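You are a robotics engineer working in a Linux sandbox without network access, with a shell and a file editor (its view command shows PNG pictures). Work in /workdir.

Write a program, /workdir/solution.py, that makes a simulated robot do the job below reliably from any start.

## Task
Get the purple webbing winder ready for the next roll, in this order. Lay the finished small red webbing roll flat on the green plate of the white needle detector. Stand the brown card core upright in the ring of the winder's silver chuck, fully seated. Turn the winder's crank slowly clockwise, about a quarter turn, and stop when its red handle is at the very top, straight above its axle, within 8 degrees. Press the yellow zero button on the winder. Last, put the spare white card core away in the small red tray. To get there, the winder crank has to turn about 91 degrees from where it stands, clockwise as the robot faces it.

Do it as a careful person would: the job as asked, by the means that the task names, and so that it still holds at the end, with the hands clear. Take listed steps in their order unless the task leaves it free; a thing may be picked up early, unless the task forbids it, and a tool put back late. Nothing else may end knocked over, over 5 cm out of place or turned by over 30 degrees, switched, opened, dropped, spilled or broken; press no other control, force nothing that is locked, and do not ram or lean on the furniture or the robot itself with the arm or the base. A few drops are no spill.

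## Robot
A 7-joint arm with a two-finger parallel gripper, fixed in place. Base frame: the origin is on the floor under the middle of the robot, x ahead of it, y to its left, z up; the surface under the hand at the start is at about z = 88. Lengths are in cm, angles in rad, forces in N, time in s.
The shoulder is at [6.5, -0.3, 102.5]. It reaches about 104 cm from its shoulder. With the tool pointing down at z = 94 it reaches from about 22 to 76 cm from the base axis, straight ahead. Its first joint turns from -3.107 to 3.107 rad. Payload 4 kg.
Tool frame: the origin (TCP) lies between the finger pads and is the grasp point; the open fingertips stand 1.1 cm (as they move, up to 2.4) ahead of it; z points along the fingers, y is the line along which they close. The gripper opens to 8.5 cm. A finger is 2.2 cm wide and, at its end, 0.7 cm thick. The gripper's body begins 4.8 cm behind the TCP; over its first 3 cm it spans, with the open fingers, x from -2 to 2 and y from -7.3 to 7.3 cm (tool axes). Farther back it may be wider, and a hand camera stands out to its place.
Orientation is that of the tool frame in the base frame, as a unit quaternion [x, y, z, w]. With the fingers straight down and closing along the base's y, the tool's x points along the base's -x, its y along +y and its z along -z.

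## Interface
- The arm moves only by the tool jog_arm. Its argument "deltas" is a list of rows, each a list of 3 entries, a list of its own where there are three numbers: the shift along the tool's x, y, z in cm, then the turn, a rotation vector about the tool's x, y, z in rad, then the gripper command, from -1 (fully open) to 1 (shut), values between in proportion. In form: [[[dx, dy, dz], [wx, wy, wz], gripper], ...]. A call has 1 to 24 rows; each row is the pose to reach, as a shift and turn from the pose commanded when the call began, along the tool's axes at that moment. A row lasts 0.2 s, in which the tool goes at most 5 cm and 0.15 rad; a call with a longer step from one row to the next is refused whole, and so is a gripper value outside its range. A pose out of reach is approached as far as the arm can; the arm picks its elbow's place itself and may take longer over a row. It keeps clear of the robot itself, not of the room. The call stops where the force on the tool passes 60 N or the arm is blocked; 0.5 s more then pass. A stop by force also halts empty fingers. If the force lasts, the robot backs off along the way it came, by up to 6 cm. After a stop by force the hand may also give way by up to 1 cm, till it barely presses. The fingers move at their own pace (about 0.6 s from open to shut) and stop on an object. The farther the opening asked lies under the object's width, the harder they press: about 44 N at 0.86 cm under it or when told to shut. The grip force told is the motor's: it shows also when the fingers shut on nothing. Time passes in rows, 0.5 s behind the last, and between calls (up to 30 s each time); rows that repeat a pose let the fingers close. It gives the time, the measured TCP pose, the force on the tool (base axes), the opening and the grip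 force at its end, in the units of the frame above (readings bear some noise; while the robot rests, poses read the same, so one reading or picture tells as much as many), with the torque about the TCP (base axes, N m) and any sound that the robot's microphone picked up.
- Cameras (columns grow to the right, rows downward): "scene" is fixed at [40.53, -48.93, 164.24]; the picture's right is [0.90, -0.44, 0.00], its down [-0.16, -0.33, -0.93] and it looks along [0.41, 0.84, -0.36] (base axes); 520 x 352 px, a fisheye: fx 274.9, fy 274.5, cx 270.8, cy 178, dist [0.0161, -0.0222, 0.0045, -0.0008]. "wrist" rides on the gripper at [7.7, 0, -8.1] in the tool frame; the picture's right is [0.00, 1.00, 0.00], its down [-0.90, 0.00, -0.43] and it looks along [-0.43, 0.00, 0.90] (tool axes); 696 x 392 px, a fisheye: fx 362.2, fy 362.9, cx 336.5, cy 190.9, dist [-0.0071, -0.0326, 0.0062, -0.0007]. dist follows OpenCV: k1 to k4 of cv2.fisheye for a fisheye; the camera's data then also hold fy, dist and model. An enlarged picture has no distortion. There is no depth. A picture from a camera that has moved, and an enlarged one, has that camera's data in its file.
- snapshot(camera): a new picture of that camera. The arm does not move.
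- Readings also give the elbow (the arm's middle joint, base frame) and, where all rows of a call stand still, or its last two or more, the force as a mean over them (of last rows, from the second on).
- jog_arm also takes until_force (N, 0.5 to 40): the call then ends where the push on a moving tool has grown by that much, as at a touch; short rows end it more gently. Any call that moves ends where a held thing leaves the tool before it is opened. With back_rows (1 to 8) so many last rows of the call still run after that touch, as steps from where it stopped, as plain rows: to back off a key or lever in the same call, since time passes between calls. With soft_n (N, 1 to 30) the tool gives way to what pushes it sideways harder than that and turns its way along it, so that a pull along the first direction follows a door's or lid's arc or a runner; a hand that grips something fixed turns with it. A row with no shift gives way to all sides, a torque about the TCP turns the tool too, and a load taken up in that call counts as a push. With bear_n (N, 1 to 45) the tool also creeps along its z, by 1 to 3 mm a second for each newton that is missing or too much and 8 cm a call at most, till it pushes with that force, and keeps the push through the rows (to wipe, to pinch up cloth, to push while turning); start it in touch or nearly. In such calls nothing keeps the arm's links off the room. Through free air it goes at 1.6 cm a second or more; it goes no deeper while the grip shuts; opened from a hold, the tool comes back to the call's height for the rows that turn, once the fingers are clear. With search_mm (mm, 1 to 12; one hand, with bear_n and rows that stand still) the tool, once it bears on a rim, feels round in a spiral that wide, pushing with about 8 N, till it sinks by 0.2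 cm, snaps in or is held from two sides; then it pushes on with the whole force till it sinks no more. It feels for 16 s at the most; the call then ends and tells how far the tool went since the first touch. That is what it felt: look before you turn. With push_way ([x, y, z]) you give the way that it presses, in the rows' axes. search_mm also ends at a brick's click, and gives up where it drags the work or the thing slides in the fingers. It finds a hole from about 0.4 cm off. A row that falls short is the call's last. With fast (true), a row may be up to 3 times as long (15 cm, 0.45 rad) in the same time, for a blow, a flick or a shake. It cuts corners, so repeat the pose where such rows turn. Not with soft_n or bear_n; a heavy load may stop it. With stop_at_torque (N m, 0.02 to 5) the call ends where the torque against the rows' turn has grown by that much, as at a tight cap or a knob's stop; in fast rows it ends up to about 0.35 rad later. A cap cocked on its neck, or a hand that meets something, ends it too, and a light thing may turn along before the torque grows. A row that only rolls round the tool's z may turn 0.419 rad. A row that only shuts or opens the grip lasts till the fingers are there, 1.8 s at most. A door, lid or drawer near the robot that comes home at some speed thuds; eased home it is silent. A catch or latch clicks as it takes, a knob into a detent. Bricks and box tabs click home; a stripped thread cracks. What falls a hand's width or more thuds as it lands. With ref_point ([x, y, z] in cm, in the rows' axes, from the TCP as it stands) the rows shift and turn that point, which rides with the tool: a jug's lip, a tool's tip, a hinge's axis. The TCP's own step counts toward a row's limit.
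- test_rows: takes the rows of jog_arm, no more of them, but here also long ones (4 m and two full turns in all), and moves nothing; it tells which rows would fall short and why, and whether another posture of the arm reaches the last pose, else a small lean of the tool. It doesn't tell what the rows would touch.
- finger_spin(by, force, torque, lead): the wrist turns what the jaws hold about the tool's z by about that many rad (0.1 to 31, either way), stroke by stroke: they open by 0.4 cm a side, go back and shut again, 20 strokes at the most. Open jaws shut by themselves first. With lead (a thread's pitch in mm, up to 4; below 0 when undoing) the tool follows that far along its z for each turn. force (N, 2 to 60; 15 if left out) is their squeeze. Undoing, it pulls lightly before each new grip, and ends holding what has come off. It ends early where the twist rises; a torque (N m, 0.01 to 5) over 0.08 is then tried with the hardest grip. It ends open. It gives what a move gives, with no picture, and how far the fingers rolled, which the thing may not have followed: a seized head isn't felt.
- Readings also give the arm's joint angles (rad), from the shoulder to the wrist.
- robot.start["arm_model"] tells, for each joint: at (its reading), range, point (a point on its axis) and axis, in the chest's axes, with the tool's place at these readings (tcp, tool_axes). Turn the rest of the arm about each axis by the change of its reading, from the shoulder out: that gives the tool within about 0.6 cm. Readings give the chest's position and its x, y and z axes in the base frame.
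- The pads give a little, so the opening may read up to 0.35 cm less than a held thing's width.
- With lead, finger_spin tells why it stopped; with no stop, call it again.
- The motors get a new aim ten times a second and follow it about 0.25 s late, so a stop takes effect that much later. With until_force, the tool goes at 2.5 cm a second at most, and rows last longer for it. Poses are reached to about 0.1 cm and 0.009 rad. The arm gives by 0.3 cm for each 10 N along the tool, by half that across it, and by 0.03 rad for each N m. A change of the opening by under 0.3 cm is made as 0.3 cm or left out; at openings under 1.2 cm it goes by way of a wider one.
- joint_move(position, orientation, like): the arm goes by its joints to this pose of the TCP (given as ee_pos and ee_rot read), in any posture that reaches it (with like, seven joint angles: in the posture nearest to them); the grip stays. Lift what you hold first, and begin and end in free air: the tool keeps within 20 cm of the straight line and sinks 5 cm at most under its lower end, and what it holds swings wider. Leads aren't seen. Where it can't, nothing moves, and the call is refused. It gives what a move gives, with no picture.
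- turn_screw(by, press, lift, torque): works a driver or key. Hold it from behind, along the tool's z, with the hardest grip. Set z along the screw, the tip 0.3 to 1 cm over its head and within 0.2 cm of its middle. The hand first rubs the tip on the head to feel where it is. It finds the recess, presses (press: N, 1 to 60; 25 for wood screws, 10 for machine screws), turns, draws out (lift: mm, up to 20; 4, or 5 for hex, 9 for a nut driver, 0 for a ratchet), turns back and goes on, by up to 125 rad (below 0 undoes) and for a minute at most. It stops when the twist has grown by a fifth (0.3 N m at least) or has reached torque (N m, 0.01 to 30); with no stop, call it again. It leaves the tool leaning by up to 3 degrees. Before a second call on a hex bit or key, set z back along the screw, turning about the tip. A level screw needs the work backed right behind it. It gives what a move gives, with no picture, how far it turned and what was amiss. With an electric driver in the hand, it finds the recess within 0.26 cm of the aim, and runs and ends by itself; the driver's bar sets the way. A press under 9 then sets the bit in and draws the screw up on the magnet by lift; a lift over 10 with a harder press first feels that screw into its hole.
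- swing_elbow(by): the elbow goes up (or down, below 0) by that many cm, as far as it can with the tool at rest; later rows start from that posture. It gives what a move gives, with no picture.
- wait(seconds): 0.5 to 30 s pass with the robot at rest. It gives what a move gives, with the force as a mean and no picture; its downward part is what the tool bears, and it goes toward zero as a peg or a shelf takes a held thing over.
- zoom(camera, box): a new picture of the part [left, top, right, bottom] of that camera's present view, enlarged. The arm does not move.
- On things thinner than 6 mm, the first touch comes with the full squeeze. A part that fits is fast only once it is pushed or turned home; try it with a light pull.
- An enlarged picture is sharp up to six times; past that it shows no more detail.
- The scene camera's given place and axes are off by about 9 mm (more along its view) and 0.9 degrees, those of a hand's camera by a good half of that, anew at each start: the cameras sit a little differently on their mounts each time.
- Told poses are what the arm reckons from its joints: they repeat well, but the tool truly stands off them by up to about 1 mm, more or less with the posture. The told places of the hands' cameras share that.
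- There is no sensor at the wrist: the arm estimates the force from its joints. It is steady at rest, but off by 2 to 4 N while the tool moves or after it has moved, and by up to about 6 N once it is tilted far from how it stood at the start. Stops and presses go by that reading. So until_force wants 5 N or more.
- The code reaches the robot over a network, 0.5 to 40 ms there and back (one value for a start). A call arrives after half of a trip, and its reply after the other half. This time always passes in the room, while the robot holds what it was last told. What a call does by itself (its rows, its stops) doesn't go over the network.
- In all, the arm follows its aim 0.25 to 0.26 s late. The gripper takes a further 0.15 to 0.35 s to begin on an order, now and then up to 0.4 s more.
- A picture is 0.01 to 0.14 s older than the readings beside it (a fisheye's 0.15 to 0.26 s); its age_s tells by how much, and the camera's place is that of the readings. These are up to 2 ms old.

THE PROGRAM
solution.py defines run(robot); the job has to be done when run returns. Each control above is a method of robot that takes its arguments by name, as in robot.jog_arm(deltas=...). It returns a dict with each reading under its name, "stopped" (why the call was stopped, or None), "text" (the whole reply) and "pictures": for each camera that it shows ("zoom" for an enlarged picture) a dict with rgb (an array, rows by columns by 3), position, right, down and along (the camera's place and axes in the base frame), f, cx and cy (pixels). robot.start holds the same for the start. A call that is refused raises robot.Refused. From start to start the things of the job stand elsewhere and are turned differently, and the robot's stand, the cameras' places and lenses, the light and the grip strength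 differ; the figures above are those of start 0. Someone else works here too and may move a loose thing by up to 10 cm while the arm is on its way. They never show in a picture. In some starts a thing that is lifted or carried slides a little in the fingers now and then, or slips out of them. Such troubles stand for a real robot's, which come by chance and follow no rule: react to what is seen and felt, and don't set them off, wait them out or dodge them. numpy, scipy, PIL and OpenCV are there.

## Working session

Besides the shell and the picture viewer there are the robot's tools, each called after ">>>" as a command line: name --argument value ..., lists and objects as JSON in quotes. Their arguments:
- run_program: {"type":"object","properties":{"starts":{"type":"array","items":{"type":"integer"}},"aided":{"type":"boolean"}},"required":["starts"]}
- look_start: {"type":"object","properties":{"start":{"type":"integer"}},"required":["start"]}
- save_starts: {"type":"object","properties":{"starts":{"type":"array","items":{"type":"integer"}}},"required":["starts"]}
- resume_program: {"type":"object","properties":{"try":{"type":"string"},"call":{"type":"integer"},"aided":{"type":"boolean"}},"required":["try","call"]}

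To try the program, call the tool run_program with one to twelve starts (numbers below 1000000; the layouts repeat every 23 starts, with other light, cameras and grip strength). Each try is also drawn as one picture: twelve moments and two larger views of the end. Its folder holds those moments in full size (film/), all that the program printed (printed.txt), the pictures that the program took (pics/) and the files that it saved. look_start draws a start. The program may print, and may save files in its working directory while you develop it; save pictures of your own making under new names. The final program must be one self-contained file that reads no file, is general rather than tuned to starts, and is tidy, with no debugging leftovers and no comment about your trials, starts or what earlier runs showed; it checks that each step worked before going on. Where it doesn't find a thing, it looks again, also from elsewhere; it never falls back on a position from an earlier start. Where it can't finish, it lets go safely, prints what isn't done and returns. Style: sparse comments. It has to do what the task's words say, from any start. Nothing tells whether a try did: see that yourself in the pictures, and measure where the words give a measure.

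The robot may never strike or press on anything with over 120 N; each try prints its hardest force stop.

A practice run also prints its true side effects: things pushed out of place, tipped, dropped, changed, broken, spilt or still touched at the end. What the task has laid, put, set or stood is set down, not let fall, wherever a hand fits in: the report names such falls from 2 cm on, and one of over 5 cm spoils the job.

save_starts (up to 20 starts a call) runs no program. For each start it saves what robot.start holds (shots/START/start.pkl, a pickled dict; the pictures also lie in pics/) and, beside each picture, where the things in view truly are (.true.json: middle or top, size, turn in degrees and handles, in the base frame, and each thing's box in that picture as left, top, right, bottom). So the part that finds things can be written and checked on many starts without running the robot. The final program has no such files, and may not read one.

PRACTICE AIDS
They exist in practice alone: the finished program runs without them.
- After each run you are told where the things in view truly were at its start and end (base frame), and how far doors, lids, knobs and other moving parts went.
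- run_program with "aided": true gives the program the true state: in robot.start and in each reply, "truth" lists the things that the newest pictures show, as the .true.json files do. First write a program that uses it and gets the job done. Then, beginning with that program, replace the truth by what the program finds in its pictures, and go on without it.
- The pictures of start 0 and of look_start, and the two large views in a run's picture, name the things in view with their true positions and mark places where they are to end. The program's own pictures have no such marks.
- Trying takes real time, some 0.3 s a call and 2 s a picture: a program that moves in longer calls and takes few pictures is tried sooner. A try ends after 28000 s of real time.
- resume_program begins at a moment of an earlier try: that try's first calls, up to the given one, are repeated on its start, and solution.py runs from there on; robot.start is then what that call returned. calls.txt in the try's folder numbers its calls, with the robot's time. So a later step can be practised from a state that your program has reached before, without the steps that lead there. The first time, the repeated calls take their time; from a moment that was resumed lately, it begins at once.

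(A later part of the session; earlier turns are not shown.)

```bash
cd /workdir && cat src/30_arm.py src/40_job.py
```

```text
class Arm:
    """Moves the tool through poses, each a pair of position and axes in the base frame."""

    def __init__(self, robot):
        self.robot, self.now, self.opening = robot, robot.start, FULLY_OPEN
        model = robot.start["arm_model"]
        joints = np.array(model["point"])
        self.shoulder = np.array(robot.start["chest position"]) + [*joints[0, :2], joints[1, 2]]
        self.links = np.linalg.norm(np.diff([*joints[[1, 3, 5]], model["tcp"]], axis=0), axis=1)

    @property
    def pose(self):
        return Pose(np.array(self.now["ee_pos"], float), Rot.from_quat(self.now["ee_rot"]).as_matrix())

    def bearing(self, point):
        return direction(point[:2] - self.shoulder[:2])

    def posture(self, pose, slack=0.0):
        """Joint angles that reach the pose with the elbow up and some slack to the limits, or None."""
        upper, fore, tool = self.links
        to_wrist = pose.pos - tool * pose.axes[:, 2] - self.shoulder
        far = np.linalg.norm(to_wrist)
        if not 26 + slack < far < upper + fore - 0.8 - slack or np.hypot(*to_wrist[:2]) < 12 + slack:
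            return None
        q1 = np.arctan2(to_wrist[1], to_wrist[0])
        q2 = np.arccos(to_wrist[2] / far) - np.arccos((upper ** 2 + far ** 2 - fore ** 2) / (2 * upper * far))
        q4 = np.pi - np.arccos((upper ** 2 + fore ** 2 - far ** 2) / (2 * upper * fore))
        wrist = turn("y", -np.degrees(q2 + q4)) @ turn("z", -np.degrees(q1)) @ pose.axes * [-1, -1, 1]
        q5, q6, q7 = (-np.arctan2(wrist[1, 2], wrist[0, 2]), np.arccos(np.clip(wrist[2, 2], -1, 1)),
                      -np.arctan2(wrist[2, 1], -wrist[2, 0]))
        if min(2.0 - abs(q5), q6 - 0.25, 1.99 - q6, 2.85 - abs(q7)) > 0.04 * slack:
            return [float(q) for q in (q1, q2, 0, q4, q5, q6, q7)]
        return None

    def reaches(self, poses):
        return all(self.posture(pose) for pose in poses)

    def within_reach(self, pose):
        """The pose, shifted toward or away from the robot and, failing that, turned as far as the arm needs."""
        r, bearing, z, *angles = self.polar(pose)
        for share in np.linspace(0, 1, 6):
            eased = (1 - share) * np.array(angles) + [0, 35 * share, 0]
            for shift in sorted(range(-20, 21), key=abs):
                near = self.from_polar(r + shift, bearing, z, *eased)
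                if self.posture(near, 1.0):
                    return near
        return pose

    def polar(self, pose):
        yaw, pitch, lean = Rot.from_matrix(pose.axes * [1, -1, -1]).as_euler("ZYX", degrees=True)
        bearing = self.bearing(pose.pos)
        return np.array([apart(pose.pos, self.shoulder), bearing, pose.pos[2], wrap(yaw - bearing), -pitch, lean])

    def from_polar(self, r, bearing, z, yaw, tilt, lean):
        return Pose(at_height(self.shoulder + r * heading(bearing), z), hand(bearing + yaw, tilt, lean))

    def between(self, first, last, step=3.0):
        """Rows from one pose to another, on an arc round the arm's first joint."""
        a, b = self.polar(first), self.polar(last)
        d = b - a
        length = np.linalg.norm([d[0], np.radians(d[1]) * max(a[0], b[0]), d[2]])
        n = int(max(length / step, (abs(d[1] + d[3]) + abs(d[4]) + abs(d[5])) / 7.5)) + 1
        return [self.from_polar(*row) for row in np.linspace(a, b, n + 1)[1:]]

    def follow(self, poses, **options):
        """Returns whether the tool got to the last pose without a stop."""
        grip = float(np.clip(1 - 2 * self.opening / FULLY_OPEN, -1, 1))
        for i in range(0, len(poses), 24):
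            pos, axes = self.pose
            rows = [[(axes.T @ (p - pos)).tolist(), Rot.from_matrix(axes.T @ r).as_rotvec().tolist(), grip]
                    for p, r in poses[i:i + 24]]
            self.now = self.robot.jog_arm(deltas=rows, **options)
            if self.now["stopped"]:
                return False
        return True

    def move(self, pose, step=3.0, **options):
        return self.follow(self.between(self.pose, pose, step), **options)

    def swing(self, pose):
        self.now = self.robot.joint_move(position=pose.pos.tolist(), like=self.posture(pose),
                                         orientation=Rot.from_matrix(pose.axes).as_quat().tolist())

    def grip(self, opening):
        self.opening = opening
        self.follow([self.pose] * 2)
        return self.now["grip_width"]

    def look(self, mount):
        self.follow([self.pose])  # a picture is older than its readings, so the arm has to be at rest
        return View(self.robot.snapshot(camera="wrist")["pictures"]["wrist"], self.pose, self.now["grip_width"], mount)

    def viewpoint(self, target, distance, yaw, tilt):
        """A pose from which the camera looks at the target; yaw counts from the target's bearing."""
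        axes = hand(self.bearing(target) + yaw, tilt)
        return self.within_reach(Pose(target - axes @ (CAMERA_PLACE + distance * CAMERA_GAZE), axes))


Grip = namedtuple("Grip", "pose opening squeeze merit")
Hold = namedtuple("Hold", "name lie opening width")


def in_tool(pose, lie):
    return Lie((lie.centre - pose.pos) @ pose.axes, lie.axis @ pose.axes)


def in_base(pose, lie):
    return Lie(pose.carry(lie.centre), pose.axes @ lie.axis)


def wall_grips(tube, lie):
    """Grips with one finger in a tube's hole: they can be firm without crushing it."""
    bite, wall = min(2.7, tube.height - 0.5), tube.outer - tube.inner
    for tilt in (0, 12, 24):
        for yaw in range(0, 360, 15):
            axes = upright_to(lie.axis) @ hand(yaw, tilt)
            middle = lie.centre + (tube.height - bite) / 2 * lie.axis - (tip_reach(wall) - bite / 2) * axes[:, 2]
            for side in (-1, 1):
                pose = Pose(middle + side * (tube.inner + wall / 2) * axes[:, 1], axes)
                yield Grip(pose, wall + 2.3, 0.0, -0.01 * tilt)


def backed(pose, by):
    return pose.shifted(-by * pose.axes[:, 2])


def line(first, last, step):
    n = int(np.linalg.norm(last.pos - first.pos) / step) + 1
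    return [Pose(pos, last.axes) for pos in np.linspace(first.pos, last.pos, n + 1)[1:]]


class Job:
    def __init__(self, robot):
        self.arm = Arm(robot)
        self.mount = np.zeros(6)
        self.room = self.winder = self.plate = self.tray = self.wood = self.crank = self.hold = None
        self.lies, self.views = {}, []

    # Looking

    def look(self):
        view = self.arm.look(self.mount)
        if self.hold:
            tube, lie = TUBES[self.hold.name], in_base(self.arm.pose, self.hold.lie)
            view.hide(cylinder(lie.centre, tube.outer, tube.height, lie.axis), 0.5)
        if self.room:
            self.room.note(view)
        self.views.append(view)
        return view

    def look_at(self, target, distance, yaw, tilt):
        self.travel(self.arm.viewpoint(target, distance, yaw, tilt))
        return self.look()

    def search(self, what, finder, near=None, recent=0):
        """The finder's result in one of the recent views, else in new ones: near the place, then all over."""
        for view in self.views[::-1][:recent]:
            found = finder(view)
            if found is not None:
                return found
        stations = [] if near is None else [(near, 27, 0, 30), (near, 30, -60, 35), (near, 30, 60, 35)]
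        stations += [(at_height(self.arm.shoulder + reach * heading(bearing), BENCH), 42, yaw, tilt)
                     for reach, yaw, tilt in ((45, 0, 28), (62, 0, 48), (42, -70, 20), (42, 70, 20))
                     for bearing in (60, 30, 0, -30)]
        for station in stations:
            try:
                found = finder(self.look_at(*station))
            except NoWay:
                continue
            if found is not None:
                return found
        raise Failed(f"the {what} was not found")

    def survey(self):
        arm = self.arm
        arm.move(arm.pose.shifted(max(0, BENCH + 34 - arm.pose.pos[2]) * UP))
        arm.swing(Pose(np.array([40, 10, BENCH + 46]), hand(0, 28)))
        self.look()

        def roll_on_chuck(view):
            return find_roll(view, BENCH + RING_TOP + ROLL.height / 2)

        chuck = at_height(self.search(RED, roll_on_chuck, recent=1).centre, BENCH)
        front = chuck - 10 * heading(arm.bearing(chuck)) + 10 * heading(arm.bearing(chuck) + 110)
        for turned in (0, 25, -25):
            for station in ((front, 42, 70 + turned, 18), (chuck + 12 * UP, 34, turned - 10, 50),
                            (front, 42, turned - 80, 18)):
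                self.look_at(*station)
            self.mount, sound = calibrate(self.views[-7:], front)
            if sound:
                break
        else:
            raise Failed("the camera could not be calibrated")
        self.wood = np.median(np.concatenate(
            [warmth(view.smooth[colour_mask(view.rgb, "brown") & view.clear]) for view in self.views]))

        self.lies[RED] = self.search(RED, roll_on_chuck, chuck, recent=4)
        chuck = at_height(self.lies[RED].centre, BENCH)
        button = self.search("zero button", lambda view: find_button(view, chuck),
                             chuck + BUTTON_TOP * UP + 8 * heading(arm.bearing(chuck)), recent=4)
        self.winder = Winder(chuck, button)
        self.plate = self.search("green plate", find_plate, recent=99)
        self.look_at(self.plate[0] - 12 * heading(self.plate[1]), 40, 0, 42)
        self.plate = self.search("green plate", find_plate, recent=99)

        self.room = Room(chuck)
        for view in self.views:
            self.room.note(view)
        self.room.put("winder", self.winder.solids())
        self.room.put("detector", detector_solids(*self.plate))
        self.remember(RED, self.lies[RED])
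        self.measure_crank(self.views[-4:-1])
        self.locate_tray(recent=99)
        for name in (BROWN, WHITE):
            self.locate(name, recent=99)

    def remember(self, name, lie):
        self.lies[name] = lie
        self.room.put(name, [rod_solid(*lie, TUBES[name].outer, TUBES[name].height)])
        return lie

    def spot(self, name, view):
        """Where the roll or a core stands in this view, or None."""
        if name == RED:
            return find_roll(view, self.lies[RED].centre[2])
        for kind, lie in find_cores(view, BENCH + CORE.height / 2, self.wood):
            if (kind == name and (self.room.gap(circle(lie.centre, 4.5)) > 0).mean() > 0.25
                    and self.room.distance(lie.centre, but=(name, "clutter")) > 1.5):
                return lie
        return None

    def locate(self, name, recent=0):
        near = self.lies[name].centre if name in self.lies else None
        return self.remember(name, self.search(name, lambda view: self.spot(name, view), near, recent))

    def locate_tray(self, recent=0):
        self.tray = self.search("red tray", find_tray,
                                self.tray and self.tray[0], recent)
        self.room.put("tray", tray_solids(*self.tray))

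    def winder_views(self, turned=0):
        target = self.winder.point([-6, 0, AXLE_HEIGHT + 3])
        yaw = self.winder.yaw - self.arm.bearing(target) + turned
        return [self.look_at(target, 28, yaw + side, 45) for side in (45, -35)]

    def measure_crank(self, views):
        for turned in (0, 25, -25, None):
            self.crank = find_handle(views, self.winder)
            if self.crank is not None:
                handle, *arm = self.winder.crank_solids(self.crank)
                self.room.put("handle", [handle])
                self.room.put("crank", arm)
                return self.crank
            if turned is not None:
                views = self.winder_views(turned)
        raise Failed("the crank's handle was not found")

    # Moving

    def balls(self):
        if not self.hold:
            return hand_balls(self.arm.opening)
        return np.vstack([hand_balls(self.hold.width), tube_balls(TUBES[self.hold.name], self.hold.lie)])

    def route(self, start, goal):
        """Rows up, across and down, at the least height that keeps well off everything."""
        arm, balls = self.arm, self.balls()
        wanted = min(1.0, self.room.clearance(balls, [start, goal]) - 0.2)
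        best = (min(0.2, wanted), None)
        for z in np.arange(max(start.pos[2], goal.pos[2]), BENCH + 55, 2):
            first, last = (arm.within_reach(Pose(at_height(pose.pos, z), pose.axes)) for pose in (start, goal))
            up, across, down = arm.between(start, first), arm.between(first, last), arm.between(last, goal)
            if arm.reaches(up[1:] + across + down):
                gap = min(self.room.clearance(balls, across) - 1.3,
                          self.room.clearance(balls, arm.between(start, first, 1) + arm.between(last, goal, 1)))
                if gap > best[0]:
                    best = (gap, up + up[-1:] + across + across[-1:] + down)
                if gap >= wanted:
                    break
        if best[1] is None:
            raise NoWay("there is no clear way for the hand")
        return best[1]

    def travel(self, goal):
        arm = self.arm
        if not arm.posture(goal):
            raise NoWay("a place is out of reach")
        arrived = arm.follow(self.route(arm.pose, goal) if self.room else arm.between(arm.pose, goal))
        self.check_hold()
        if not arrived:
            raise Mishap("the hand was stopped on its way")

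    def check_hold(self):
        if self.hold and self.arm.now["grip_width"] < 0.4 * self.hold.width:
            name, lie = self.hold.name, in_base(self.arm.pose, self.hold.lie)
            self.hold = None
            self.lies[name] = lie
            raise Mishap(f"the {name} slipped out of the fingers")

    # Taking and setting down

    def placings(self, name, held, opening, axes, spots):
        """Poses that stand a thing, held so, on one of the spots, as (merit, pose), the best first."""
        axis = axes @ held.axis
        level = upright_to(axis * np.sign(axis[2] or 1)).T @ axes
        hand_only, thing = hand_balls(opening), tube_balls(TUBES[name], held)
        options = []
        for rank, spot in enumerate(spots):
            for yaw in range(-180, 180, 15):
                axes = turn("z", yaw) @ level
                pose = Pose(spot - axes @ held.centre, axes)
                over = pose.shifted(self.drop_height(name) * UP)
                if self.arm.reaches([pose, over, backed(pose, 4)]):
                    gap = min(self.room.clearance(hand_only, [pose, backed(pose, 2), backed(pose, 4)], [name]),
                              self.room.clearance(thing, [over], [name]))
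                    twist = abs(self.arm.polar(pose)[3])
                    options.append((min(gap, 1.2) - 0.05 * rank - 0.001 * twist, pose))
        return sorted((option for option in options if option[0] > 0), key=lambda option: -option[0])

    def drop_height(self, name):
        """How far over its place a thing is brought before it is lowered."""
        return {RED: 2.5, BROWN: RING_TOP - PLATTER_TOP + 1.8, WHITE: TRAY_SIZE[2] + 2}[name]

    def way_out(self, name, grip, held):
        """The clearest rows that lift a thing free, straight up or after a shift aside, and their gap."""
        tube = TUBES[name]
        balls = np.vstack([hand_balls(tube.outer - tube.inner), tube_balls(tube, held)])
        raised, options = grip.pose.shifted(1.2 * UP), []
        for aside in [np.zeros(3), *circle(0, 2, n=8), *circle(0, 4.5, n=12)]:
            rows = line(raised, raised.shifted(aside), 0.8)
            rows += line(rows[-1], self.arm.within_reach(rows[-1].shifted(tube.height * UP)), 0.8)
            if self.arm.reaches(rows):
                gap = self.room.clearance(balls, rows, [name, "bench"])
                options.append((min(gap, 1.0) - 0.03 * np.linalg.norm(aside), [raised] + rows))
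                if gap > 1:
                    break
        return max(options, key=lambda option: option[0], default=(-1, None))

    def plan_grip(self, name, spots):
        """The grip and way out that leave the most room and let the thing be set down on one of the spots."""
        lie, ranked = self.lies[name], []
        for grip in wall_grips(TUBES[name], lie):
            way_in = [backed(grip.pose, by) for by in (0, 1.2, 2.5, 4.5, HOVER)]
            if self.arm.reaches([way_in[0], way_in[-1], grip.pose.shifted(1.2 * UP)]):
                gap = self.room.clearance(hand_balls(grip.opening), way_in, [name])
                ranked.append((min(gap, 1.2) + grip.merit - 0.001 * abs(self.arm.polar(grip.pose)[3]), gap, grip))
        best, placeable = (-9, None, None), {}
        for merit, gap, grip in sorted(ranked, key=lambda option: -option[0]):
            if merit <= best[0] + 0.25 or gap < 0:
                continue
            held = in_tool(grip.pose, lie)
            kind = tuple(np.round(np.r_[held], 1))
            if kind not in placeable:
                placeable[kind] = bool(self.placings(name, held, grip.opening, grip.pose.axes, spots))
            if placeable[kind]:
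                room_out, rows = self.way_out(name, grip, held)
                if room_out > 0 and merit + room_out - 1 > best[0]:
                    best = (merit + room_out - 1, grip, rows)
        if best[1] is None:
            raise NoWay(f"there is no room to take the {name}")
        return best[1:]

    def take(self, name, spots):
        arm, tube = self.arm, TUBES[name]
        for _ in range(5):
            lie = self.lies[name]
            grip, way_out = self.plan_grip(name, spots)
            arm.opening = grip.opening
            self.travel(backed(grip.pose, HOVER))
            self.look()
            shift = self.locate(name, recent=1).centre - lie.centre
            if np.linalg.norm(shift) < 0.6 and np.linalg.norm(arm.pose.pos - grip.pose.pos) < HOVER + 1:
                break
        else:
            raise Mishap(f"the {name} does not stay in its place")
        pose = grip.pose.shifted(shift)
        arm.move(backed(pose, HOVER - 2))
        inside = arm.follow(line(arm.pose, pose, 0.4), until_force=8)
        width = arm.grip(grip.squeeze) if inside else 0
        if not -0.35 < width - (tube.outer - tube.inner) < 1.0:
            arm.grip(grip.opening)
            arm.move(backed(pose, HOVER), 1.5)
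            raise Mishap(f"the fingers missed the {name}")
        self.hold = Hold(name, in_tool(pose, self.lies[name]), grip.opening, width)
        del self.room.solids[name]
        lifted = arm.follow([row.shifted(shift) for row in way_out])
        self.check_hold()
        if not lifted:
            raise Mishap(f"the {name} caught on something")

    def bring(self, spots):
        """Carry the held thing over one of the spots; returns the pose that sets it down there."""
        name = self.hold.name
        for _, pose in self.placings(name, self.hold.lie, self.hold.opening, self.arm.pose.axes, spots)[:6]:
            try:
                self.travel(pose.shifted(self.drop_height(name) * UP))
                return pose
            except NoWay:
                continue
        raise NoWay(f"there is no room to set the {name} down")

    def lower(self, pose):
        """Lower the held thing till it touches; returns by how much the hand is then above the pose."""
        arm = self.arm
        arm.move(Pose(at_height(pose.pos, arm.pose.pos[2]), pose.axes))
        near, below = pose.shifted(1.6 * UP), pose.shifted(-1.2 * UP)
        rows = line(arm.pose, near, 0.45) + line(near, below, 0.2) if arm.pose.pos[2] > near.pos[2] else line(arm.pose, below, 0.2)
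        arm.follow(rows, until_force=7)
        self.check_hold()
        return arm.pose.pos[2] - pose.pos[2]

    def release(self):
        hold, arm = self.hold, self.arm
        arm.grip(hold.opening)
        self.hold = None
        self.remember(hold.name, in_base(arm.pose, hold.lie))
        arm.move(backed(arm.pose, 4), 1.5)

    # The steps

    def lay_roll(self):
        middle, yaw, size = self.plate
        spots = [middle + ROLL.height / 2 * UP - k * heading(yaw) for k in (2, 4, 6) if k + ROLL.outer < size[0] / 2]
        self.take(RED, spots)
        pose = self.bring(spots)
        self.look()
        print('roll %.2f' % self.lower(pose))
        self.release()
        self.look_at(self.lies[RED].centre, 25, 0, 40)
        self.locate(RED, recent=1)

    def seat_core(self):
        chuck = self.search("chuck", lambda view: find_chuck(view, self.winder.chuck), self.winder.seat - 2 * UP)
        self.winder = Winder(chuck, self.winder.button)
        self.take(BROWN, [self.winder.seat])
        pose = self.bring([self.winder.seat])
        self.look()
        print('core %.2f' % self.lower(pose))
        self.release()
        views = self.winder_views()
        print(*measure_tube(views, CORE, Lie(self.winder.seat, UP)), round(self.measure_crank(views), 1))

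    def turn_crank(self):
        arm, winder = self.arm, self.winder
        stroke = float(np.clip(90 - self.crank, -95, 95))
        steps = np.linspace(0, stroke, int(abs(stroke) / 1.95) + 2)

        def grip_at(turned, lean, tilt, x):
            axes = winder.axes @ turn("x", lean + turned - stroke / 2) @ hand(0, tilt)
            return backed(Pose(winder.handle(self.crank + turned, x), axes), 0.3)

        options = []
        for lean in (0, 12, -12, 24, -24):
            for tilt in (15, 25, 5):
                for x in (-12.8, -14.2, -15.6):
                    arc = [grip_at(turned, lean, tilt, x) for turned in steps]
                    way_in, way_out = ([backed(pose, by) for by in np.arange(8, -1, -1.6)] for pose in (arc[0], arc[-1]))
                    if arm.reaches(arc[::6] + way_in[:1] + way_out[:1]):
                        gap = min(self.room.clearance(hand_balls(4.5), way_in, ["handle"]),
                                  self.room.clearance(hand_balls(4.5), arc[::6] + way_out, ["handle", "crank"]))
                        options.append((min(gap, 1.0) - 0.005 * (abs(lean) + abs(tilt - 15)), gap, way_in, arc, way_out))
        _, gap, way_in, arc, way_out = max(options, key=lambda option: option[0], default=(0, -1, 0, 0, 0))
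        if gap < 0:
            raise NoWay("there is no room to turn the crank")
        arm.opening = 4.5
        self.travel(way_in[0])
        width = arm.grip(1.6) if arm.follow(way_in[1:] + way_in[-1:]) else 0
        if abs(width - 2 * HANDLE_RADIUS) < 0.5:
            arm.follow(arc[1:])
        arm.grip(4.5)
        arm.move(backed(arm.pose, 8), 1.6)
        del self.room.solids["handle"], self.room.solids["crank"]
        print('crank %.1f %.1f %.1f' % (gap, width, self.measure_crank(self.winder_views())))

    def press_zero(self):
        arm, top = self.arm, self.winder.button
        for tilt in (25, 35, 45, 55):
            axes = hand(arm.bearing(top), tilt)
            touch = Pose(top - axes @ [-1.0, 0, tip_reach(0)], axes)
            if arm.posture(touch.shifted(4 * UP)):
                break
        arm.opening = 0
        self.travel(touch.shifted(3 * UP))
        arm.move(touch.shifted(0.6 * UP))
        arm.follow(line(arm.pose, touch.shifted(-0.9 * UP), 0.15), until_force=8)
        print('button', "click" in arm.now["text"], arm.pose.pos - touch.pos, arm.now["wrist_force"])
        arm.move(touch.shifted(4 * UP), 2)

    def stow_core(self):
        def spots():
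            foot, yaw = self.tray
            return [foot + (TRAY_WALL + CORE.height / 2) * UP + k * heading(yaw) for k in (0, 1.5, -1.5)]

        self.take(WHITE, spots())
        for _ in range(5):
            before = self.tray[0]
            pose = self.bring(spots())
            self.look()
            self.locate_tray(recent=1)
            if apart(before, self.tray[0]) < 0.8 and apart(self.arm.pose.pos, pose.pos) < 1:
                break
        print('tray %.2f' % self.lower(pose.shifted(self.tray[0] - before)))
        self.release()
        self.look_at(self.lies[WHITE].centre, 27, 0, 30)
```

```bash
cd /workdir && cat dev/rec.py dev/main1.py dev/main2.py dev/mock.py dev/off.py dev/states.py dev/joints.py dev/t_fall.py dev/t_hand.py; ls runs | tail -30
```

```text
import pickle as _pk
class Rec:
    """dev: records snapshots with the last reading"""
    def __init__(s, robot):
        s._r=robot; s.start=robot.start; s.Refused=robot.Refused; s.log=[]; s.last=robot.start; s.tag=''
    def __getattr__(s, name):
        f=getattr(s._r,name)
        def g(**k):
            r=f(**k)
            if name in('snapshot','zoom'): s.log.append((s.tag,s.last,r))
            elif 'ee_pos' in r:
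                s.last=r
                extra=[x for x in r['text'].split('\n') if x.split(':')[0] not in ('time_s','ee_pos','ee_rot','wrist_force','torque','grip_width','gripper_force','joint angles','elbow','chest position','chest axes',"joints allow a turn about the tool's z of")]
                s.trace.append((name,len(k.get('deltas',[])),{a:b for a,b in k.items() if a!='deltas'},r['time_s'],r['ee_pos'],r['wrist_force'],r['grip_width'],r['joint angles'],extra,len(s.log),[(t['name'][-4:],t['centre'],t.get('tilt')) for t in r.get('truth',[]) if t['name'] in('card core','small webbing roll','red tray')]))
                s.states.append((r['time_s'],r['ee_pos'],r['ee_rot'],r['grip_width'],r.get('truth',[])))
            return r
        return g
    trace=[]; states=[]
    def save(s):
        _pk.dump(s.log,open('log.pkl','wb'))
        _pk.dump(s.states,open('states.pkl','wb'))
        open('trace.txt','w').write('\n'.join(' '.join(map(str,t)) for t in s.trace))
def T(r,name): return [t for t in r.get('truth',[]) if t['name']==name]
def run(robot):
    robot=Rec(robot); job=Job(robot)
    np.set_printoptions(precision=2,suppress=True)
    try:
        job.survey()
        job.lay_roll(); job.seat_core(); job.turn_crank(); job.press_zero(); job.stow_core()
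    except Failed as e:
        print('FAILED',e)
        try:
            job.look(); job.arm.opening=8.5; job.look_at(at_height(job.arm.pose.pos,88),35,0,25); job.look_at(at_height(job.arm.pose.pos,88),35,60,35)
        except Failed as e: print(e)
    finally: robot.save()
def dev_drop(job, goal, frac, keep=4):
    arm=job.arm
    rows=job.route(arm.pose,goal)
    z=max(r.pos[2] for r in rows)
    top=[i for i,r in enumerate(rows) if r.pos[2]>z-0.1]
    k=int(top[0]+frac*(top[-1]-top[0]))
    if k>14: arm.follow(rows[:k-10]); rows=rows[k-10:]; k=10
    rows=rows[:k+keep]
    pos,axes=arm.pose
    g=lambda o: float(np.clip(1-2*o/8.5,-1,1))
    d=[[(axes.T@(p-pos)).tolist(),Rot.from_matrix(axes.T@r).as_rotvec().tolist(),g(0) if i<k-2 else g(job.hold.opening)] for i,(p,r) in enumerate(rows)]
    arm.now=arm.robot.jog_arm(deltas=d); arm.opening=job.hold.opening; job.hold=None
def dev_views(job,name,near):
    job.arm.opening=0
    job.arm.robot.tag=name
    for st in ((near,30,0,30),(near,30,-60,45),(near,30,60,45),(near,30,0,60)):
        try: job.look_at(*st)
        except Failed as e: print(e)
    job.arm.robot.tag=''
def run(robot):
    robot=Rec(robot); job=Job(robot); arm=job.arm
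    np.set_printoptions(precision=2,suppress=True)
    rng=np.random.default_rng(int(robot.start['pictures']['wrist']['rgb'].sum()))
    try:
        job.survey()
        middle, yaw, size = job.plate
        spots = [middle + ROLL.height / 2 * UP - k * heading(yaw) for k in (2, 4, 6)]
        job.take(RED,spots)
        goal=job.placings(RED,job.hold.lie,job.hold.opening,arm.pose.axes,spots)[0][1].shifted(2.5*UP)
        f=rng.choice([0.08,0.15,0.22,0.5,0.55,0.6]); print('frac',f)
        dev_drop(job,goal,f,3)
        dev_views(job,RED,at_height(arm.pose.pos,91))
        # lay the brown core on its side
        job.take(BROWN,[job.winder.seat])
        for _ in range(300):
            p=job.winder.point([rng.uniform(-24,-14),rng.uniform(-30,30),5.0]); ax=hand(arm.bearing(p)+rng.uniform(-80,80),68)
            goal=Pose(p-ax@job.hold.lie.centre,ax)
            if arm.posture(goal,1) and job.room.clearance(job.balls(),[goal])>0.8:
                try: job.travel(goal); break
                except NoWay: pass
        arm.grip(3.2); arm.move(backed(arm.pose,6),1.5); job.hold=None
        dev_views(job,BROWN,at_height(p,91))
        job.take(WHITE,[job.tray[0]+3.1*UP])
        p=job.winder.point([rng.uniform(-12,5),rng.uniform(-10,10),20])
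        job.travel(Pose(p,hand(arm.bearing(p),15)))
        arm.grip(3.2); job.hold=None
        dev_views(job,WHITE,at_height(p,94))
    except Failed as e:
        print('FAILED',e)
    finally: robot.save()
exec(open('/workdir/dev/off.py').read())
sys.path.insert(0,'/workdir/dev'); from layouts import L
import time,traceback
class Bot:
    class Refused(Exception): pass
    def __init__(s,n):
        s.start=pickle.load(open(f'/workdir/shots/{n}/start.pkl','rb')); s.now=dict(s.start); s.rows=0; s.calls=0; s.bad=0; s.width=None; s.mingap=9
    def reply(s,p,R,w,text=''):
        s.now=dict(ee_pos=list(p),ee_rot=list(Rot.from_matrix(R).as_quat()),grip_width=w,stopped=None,text=text,wrist_force=[0,0,0]); s.calls+=1; return s.now
    def joint_move(s,position,orientation,like): return s.reply(position,Rot.from_quat(orientation).as_matrix(),s.now['grip_width'])
    def jog_arm(s,deltas,until_force=None,**k):
        p0=np.array(s.now['ee_pos']); R0=Rot.from_quat(s.now['ee_rot']).as_matrix(); p,R=p0,R0
        assert 1<=len(deltas)<=24
        for d,w,g in deltas:
            p2=p0+R0@d; R2=R0@Rot.from_rotvec(w).as_matrix()
            assert np.linalg.norm(p2-p)<=5 and Rot.from_matrix(R.T@R2).magnitude()<=.15,(np.linalg.norm(p2-p),Rot.from_matrix(R.T@R2).magnitude())
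            p,R=p2,R2; s.rows+=1
            if s.calls>2 and not s.job.arm.posture(Pose(p,R)): s.bad+=1
            j=s.job
            if until_force and j.hold and in_base(Pose(p,R),j.hold.lie).centre[2]<s.floor(j)+.1:
                r=s.reply(p,R,s.now['grip_width']); r['stopped']='force'; return r
        w=(1-g)*4.25
        j=s.job
        if w<.01 or abs(w-1.6)<.01:
            if s.width is None: 
                s.width=2.6 if w>1 else 3.6 if apart(p,s.T[RED])<5 else .8 if min(apart(p,s.T[BROWN]),apart(p,s.T[WHITE]))<4 else 0
                if w>1: s.crank=90
            w=s.width
        else:
            if s.width and j.hold: s.T[j.hold.name]=in_base(Pose(p,R),j.hold.lie).centre
            s.width=None
        return s.reply(p,R,w,'heard: click' if until_force and w==0 else '')
    def floor(s,j): return {RED:95.55,BROWN:102.15,WHITE:91.1}[j.hold.name]
class FV:
    smooth=rgb=np.full((4,4,3),(170,120,70),np.uint8); clear=np.ones((4,4),bool)
    def hide(s,*a): pass
def setup(n,lay):
    g=globals(); bot=Bot(n); c=at_height(lay['chuck'],88)
    bot.T={RED:c+13.85*UP,BROWN:at_height(lay['cores'][0],90.75),WHITE:at_height(lay['cores'][1],90.75)}; bot.crank=-1.1
    g['calibrate']=lambda *a:(np.zeros(6),True)
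    g['find_roll']=lambda *a:Lie(bot.T[RED],UP)
    g['find_button']=lambda *a:c+[15,0,16.9]
    g['find_plate']=lambda *a:(c+[16,-45,6.3],0.,np.array([26.5,38.5]))
    g['find_tray']=lambda *a:(at_height(lay['tray'][0],88),lay['tray'][1])
    g['find_chuck']=lambda *a:c
    g['find_handle']=lambda *a:bot.crank
    g['find_cores']=lambda *a:[(k,Lie(bot.T[k],UP)) for k in(BROWN,WHITE)]
    g['measure_tube']=lambda v,t,guess:guess
    Arm.look=lambda s,m:FV()
    def note(room,view):
        if room.free.any(): return
        q=room.grid-c; x,y=q[...,0],q[...,1]
        room.mark_free((x>-32)&(y>-72)&~((x>-2)&(x<34)&(y>20)&(y<45))&~((abs(x+19)<8.5)&(abs(y-40)<6.5)))
    Room.note=note
    job=Job(bot); bot.job=job
    return bot,job
if __name__=='__main__':
  for n in map(int,sys.argv[1:]) if sys.argv[1:] else range(23):
    bot,job=setup(n,L[n]); t=time.time()
    pg=job.plan_grip
    def plan(name,spots):
        g,rows=pg(name,spots); p=job.arm.polar(g.pose)
        print(f'   {name} yaw {p[3]:.0f} tilt {p[4]:.0f} gap {job.room.clearance(hand_balls(g.opening),[g.pose,backed(g.pose,2)],[name]):.1f} aside {apart(rows[-1].pos,g.pose.pos):.1f}',end=';',file=sys.stderr); return g,rows
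    job.plan_grip=plan
    import io,contextlib
    try:
        with contextlib.redirect_stdout(io.StringIO()):
            job.survey(); job.lay_roll(); job.seat_core(); job.turn_crank(); job.press_zero(); job.stow_core()
        r='ok'
    except Exception as e: r='FAIL '+repr(e)+str([f.name for f in traceback.extract_tb(e.__traceback__)])
    print('\n',n,r,'rows',bot.rows,'calls',bot.calls,'bad',bot.bad,round(time.time()-t,1),file=sys.stderr)
import sys,glob,pickle,os
src=''.join(open(f).read() for f in sorted(glob.glob('/workdir/src/*.py')))
exec(compile(src,'sol','exec'))
def load(run): return pickle.load(open(sorted(glob.glob(f'/workdir/runs/{run}*/log.pkl'),key=len)[0],'rb'))
def mk(log,mount=np.zeros(6)):
    out=[]
    for tag,l,r in log:
        if 'wrist' in r['pictures']:
            v=View(r['pictures']['wrist'],Pose(np.array(l['ee_pos']),Rot.from_quat(l['ee_rot']).as_matrix()),l['grip_width'],mount); v.tag=tag; v.truth=r.get('truth',[]); out.append(v)
    return out
def tr(vs,name):
    d={}
    for v in vs:
        for t in v.truth:
            if t['name']==name: d[tuple(t.get('centre',t.get('top')))]=t
    return list(d.values())
def grid(ims,c):
    h=max(i.shape[0] for i in ims); w=max(i.shape[1] for i in ims)
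    r=(len(ims)+c-1)//c
    G=np.zeros((r*h,c*w,3),np.uint8)
    for k,i in enumerate(ims): G[k//c*h:k//c*h+i.shape[0],k%c*w:k%c*w+i.shape[1]]=i
    return G
np.set_printoptions(precision=2,suppress=True,linewidth=170)

def calibrated(run):
    f=f'/tmp/cal_{run}.pkl'
    V=mk(load(run))
    if not os.path.exists(f):
        c=find_roll(V[0],101.85).centre; pickle.dump(calibrate(V[:4],c+[-15,3,0]),open(f,'wb'))
    m,ok=pickle.load(open(f,'rb'))
    for v in V: v.remount(m)
    return V,m,ok
def draw(v,P,col=(0,255,0),im=None,k=2):
    if im is None: im=cv2.resize(v.rgb[:,:,::-1],None,fx=k,fy=k,interpolation=cv2.INTER_CUBIC)
    for p in v.project(np.reshape(P,(-1,3))): cv2.circle(im,(int(p[0]*k+(k-1)/2+.5),int(p[1]*k+(k-1)/2+.5)),1,col,-1)
    return im
import sys,pickle,glob
import numpy as np
from scipy.spatial.transform import Rotation as Rot
np.set_printoptions(precision=2,suppress=True,linewidth=200)
run=sys.argv[1]
S=pickle.load(open(glob.glob(f'/workdir/runs/{run}/states.pkl')[0],'rb'))
lines=open(glob.glob(f'/workdir/runs/{run}/trace.txt')[0]).read().split('\n')
a=int(sys.argv[2]) if len(sys.argv)>2 else 0
b=int(sys.argv[3]) if len(sys.argv)>3 else 9999
for i,((t,p,q,w,truth),l) in enumerate(zip(S,lines)):
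    if not a<=i<b: continue
    R=Rot.from_quat(q).as_matrix(); p=np.array(p)
    near=[(x['name'][-4:],(np.array(x['centre'])-p)@R,np.array(x['centre']),x.get('tilt')) for x in truth if x['name'] in('card core','small webbing roll') and np.linalg.norm(np.array(x['centre'])-p)<25]
    print(i,l.split('{')[0],'t%.1f'%t,p,'w%.2f'%w,*[f'{n} tool{c} base{cc} {tl}' for n,c,cc,tl in near])
import re,sys,pickle
exec(open('/workdir/dev/off.py').read())
start=pickle.load(open('/workdir/shots/0/start.pkl','rb'))
class R: pass
r=R(); r.start=start; arm=Arm(r)
for run in sys.argv[1:]:
    S=pickle.load(open(f'/workdir/runs/{run}/states.pkl','rb'))
    last=0
    for i,(l,s) in enumerate(zip(open(f'/workdir/runs/{run}/trace.txt').read().split('\n'),S)):
        q=np.array(eval(re.findall(r'\[[^\[\]]*\]',l.split('}')[1])[2]))
        pose=Pose(np.array(s[1]),Rot.from_quat(s[2]).as_matrix())
        if abs(q[2]-last)>0.15:
            print(i,l.split('{')[0],'polar',np.round(arm.polar(pose)),'q',q,'elbow z %.0f'%(102.5+42.8*np.cos(q[1])),'model',np.array(arm.posture(pose) or [0])[[-3,-2]] if arm.posture(pose) else None)
            last=q[2]
    print()
exec(open('/workdir/dev/off.py').read())
import time
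from multiprocessing import Pool
def one(run):
    out=[]
    V,m,ok=calibrated(run)
    ch=np.array(tr(V,'webbing winder zero button')[0]['centre'])-[15,0,0]; ch[2]=88
    W=Winder(ch,ch+[15,0,16.9]); room=Room(ch); room.put('winder',W.solids()); room.put('det',detector_solids(*[p for p in map(find_plate,V[:6]) if p][-1]))
    [room.note(v) for v in V]
    wood=np.median(np.concatenate([warmth(view.smooth[colour_mask(view.rgb, "brown") & view.clear]) for view in V[:4]]))
    for name in TAGS:
      sight=[]
      tube=TUBES[name]
      for i,v in enumerate(V):
        if v.tag!=name: continue
        t0=time.process_time()
        ok=lambda lie: 0.3<room.distance(lie.centre)<tube.outer+1.5 and (name==RED or core_kind(v,lie,wood)==name)
        G=[g for g in (roll_guesses(v) if name==RED else core_guesses(v)) if ok(g)]
        fits=[measure_tube([v],tube,g) for g in G]
        fits=[f for f in fits if f.good(0.5,0.72) and ok(f.x)]
        dt=time.process_time()-t0
        T=[t for t in v.truth if t['name']==('small webbing roll' if v.tag==RED else 'card core')]
        def d(f):
            t=min(T,key=lambda t:np.linalg.norm(f.x.centre-t['centre']))
            return 'e%.1f s%.0f/%d %.2f/%.2f'%(np.linalg.norm(f.x.centre-t['centre']),slant(f.x.axis),t['tilt'],f.met/f.seen,f.seen)
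        keep=[]
        for f in sorted(fits,key=lambda f:-f.met):
            if not any(np.linalg.norm(f.x.centre-k.x.centre)<1 and abs(f.x.axis@k.x.axis)>0.9 for k in keep): keep.append(f)
        pairs=[]
        for f in keep[:4]:
            for w,g in sight:
                if np.linalg.norm(f.x.centre-g.x.centre)<3: pairs.append(measure_tube([w,v],tube,Lie((f.x.centre+g.x.centre)/2,f.x.axis)))
        sight+=[(v,f) for f in keep[:4]]
        out.append(f'{run[9:]} {i} {name[0]} {dt:.1f}s g{len(G)} '+' | '.join(map(d,keep[:3]))+'  PAIR '+' | '.join(map(d,sorted(pairs,key=lambda f:-f.met)[:2])))
    return out
TAGS=[{'r':RED,'b':BROWN,'w':WHITE}[c] for c in sys.argv[1]]
with Pool(2) as p:
    for o in p.map(one,sys.argv[2:]): print('\n'.join(o))
exec(open('/workdir/dev/off.py').read())
ims=[]; rng=np.random.default_rng(0)
for run in ['012_start%d'%s for s in (24,25,26,27,28,30)]:
    V,m,ok=calibrated(run)
    for i,v in enumerate(V):
        if not (0.5<v.opening<1.5 or 3.4<v.opening<4.1): continue
        tube=CORE if v.opening<2 else ROLL
        t=min((t for t in v.truth if t['name'] in('card core','small webbing roll')),key=lambda t:np.linalg.norm(t['centre']-v.tool.pos))
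        p=np.array(t['centre'])+0.03*UP; out=[]
        for d in (0,0.4,0.9):
            f=measure_tube([v],tube,Lie(p+d*UP,UP)); out.append('%s s%.0f %.2f/%.2f'%((f.x.centre-p)@v.tool.axes,slant(f.x.axis),f.met/max(f.seen,.01),f.seen))
        print(run[9:],i,'core' if tube==CORE else 'roll',t['tilt'],*out)
        if len(ims)<6:
            im=v.rgb[:,:,::-1].copy()
            for e in tube_edges(tube,f.x,v.pos):
                px,n,found,seen=trace(v,e,0.3)
                if seen.any(): draw(v,e.points[seen],(255,0,0),im,1)
            ims.append(im[60:,100:600])
cv2.imwrite('/workdir/v/a.png',grid(ims,3))
009_start18
009_start20
009_start9
010_start0
010_start1
010_start15
010_start18
010_start20
010_start4
010_start5
010_start7
010_start8
010_start9
011_start4
012_start23
012_start24
012_start25
012_start26
012_start27
012_start28
012_start29
012_start30
013_start1
013_start2
013_start3
013_start4
013_start5
013_start6
013_start7
013_start9
```

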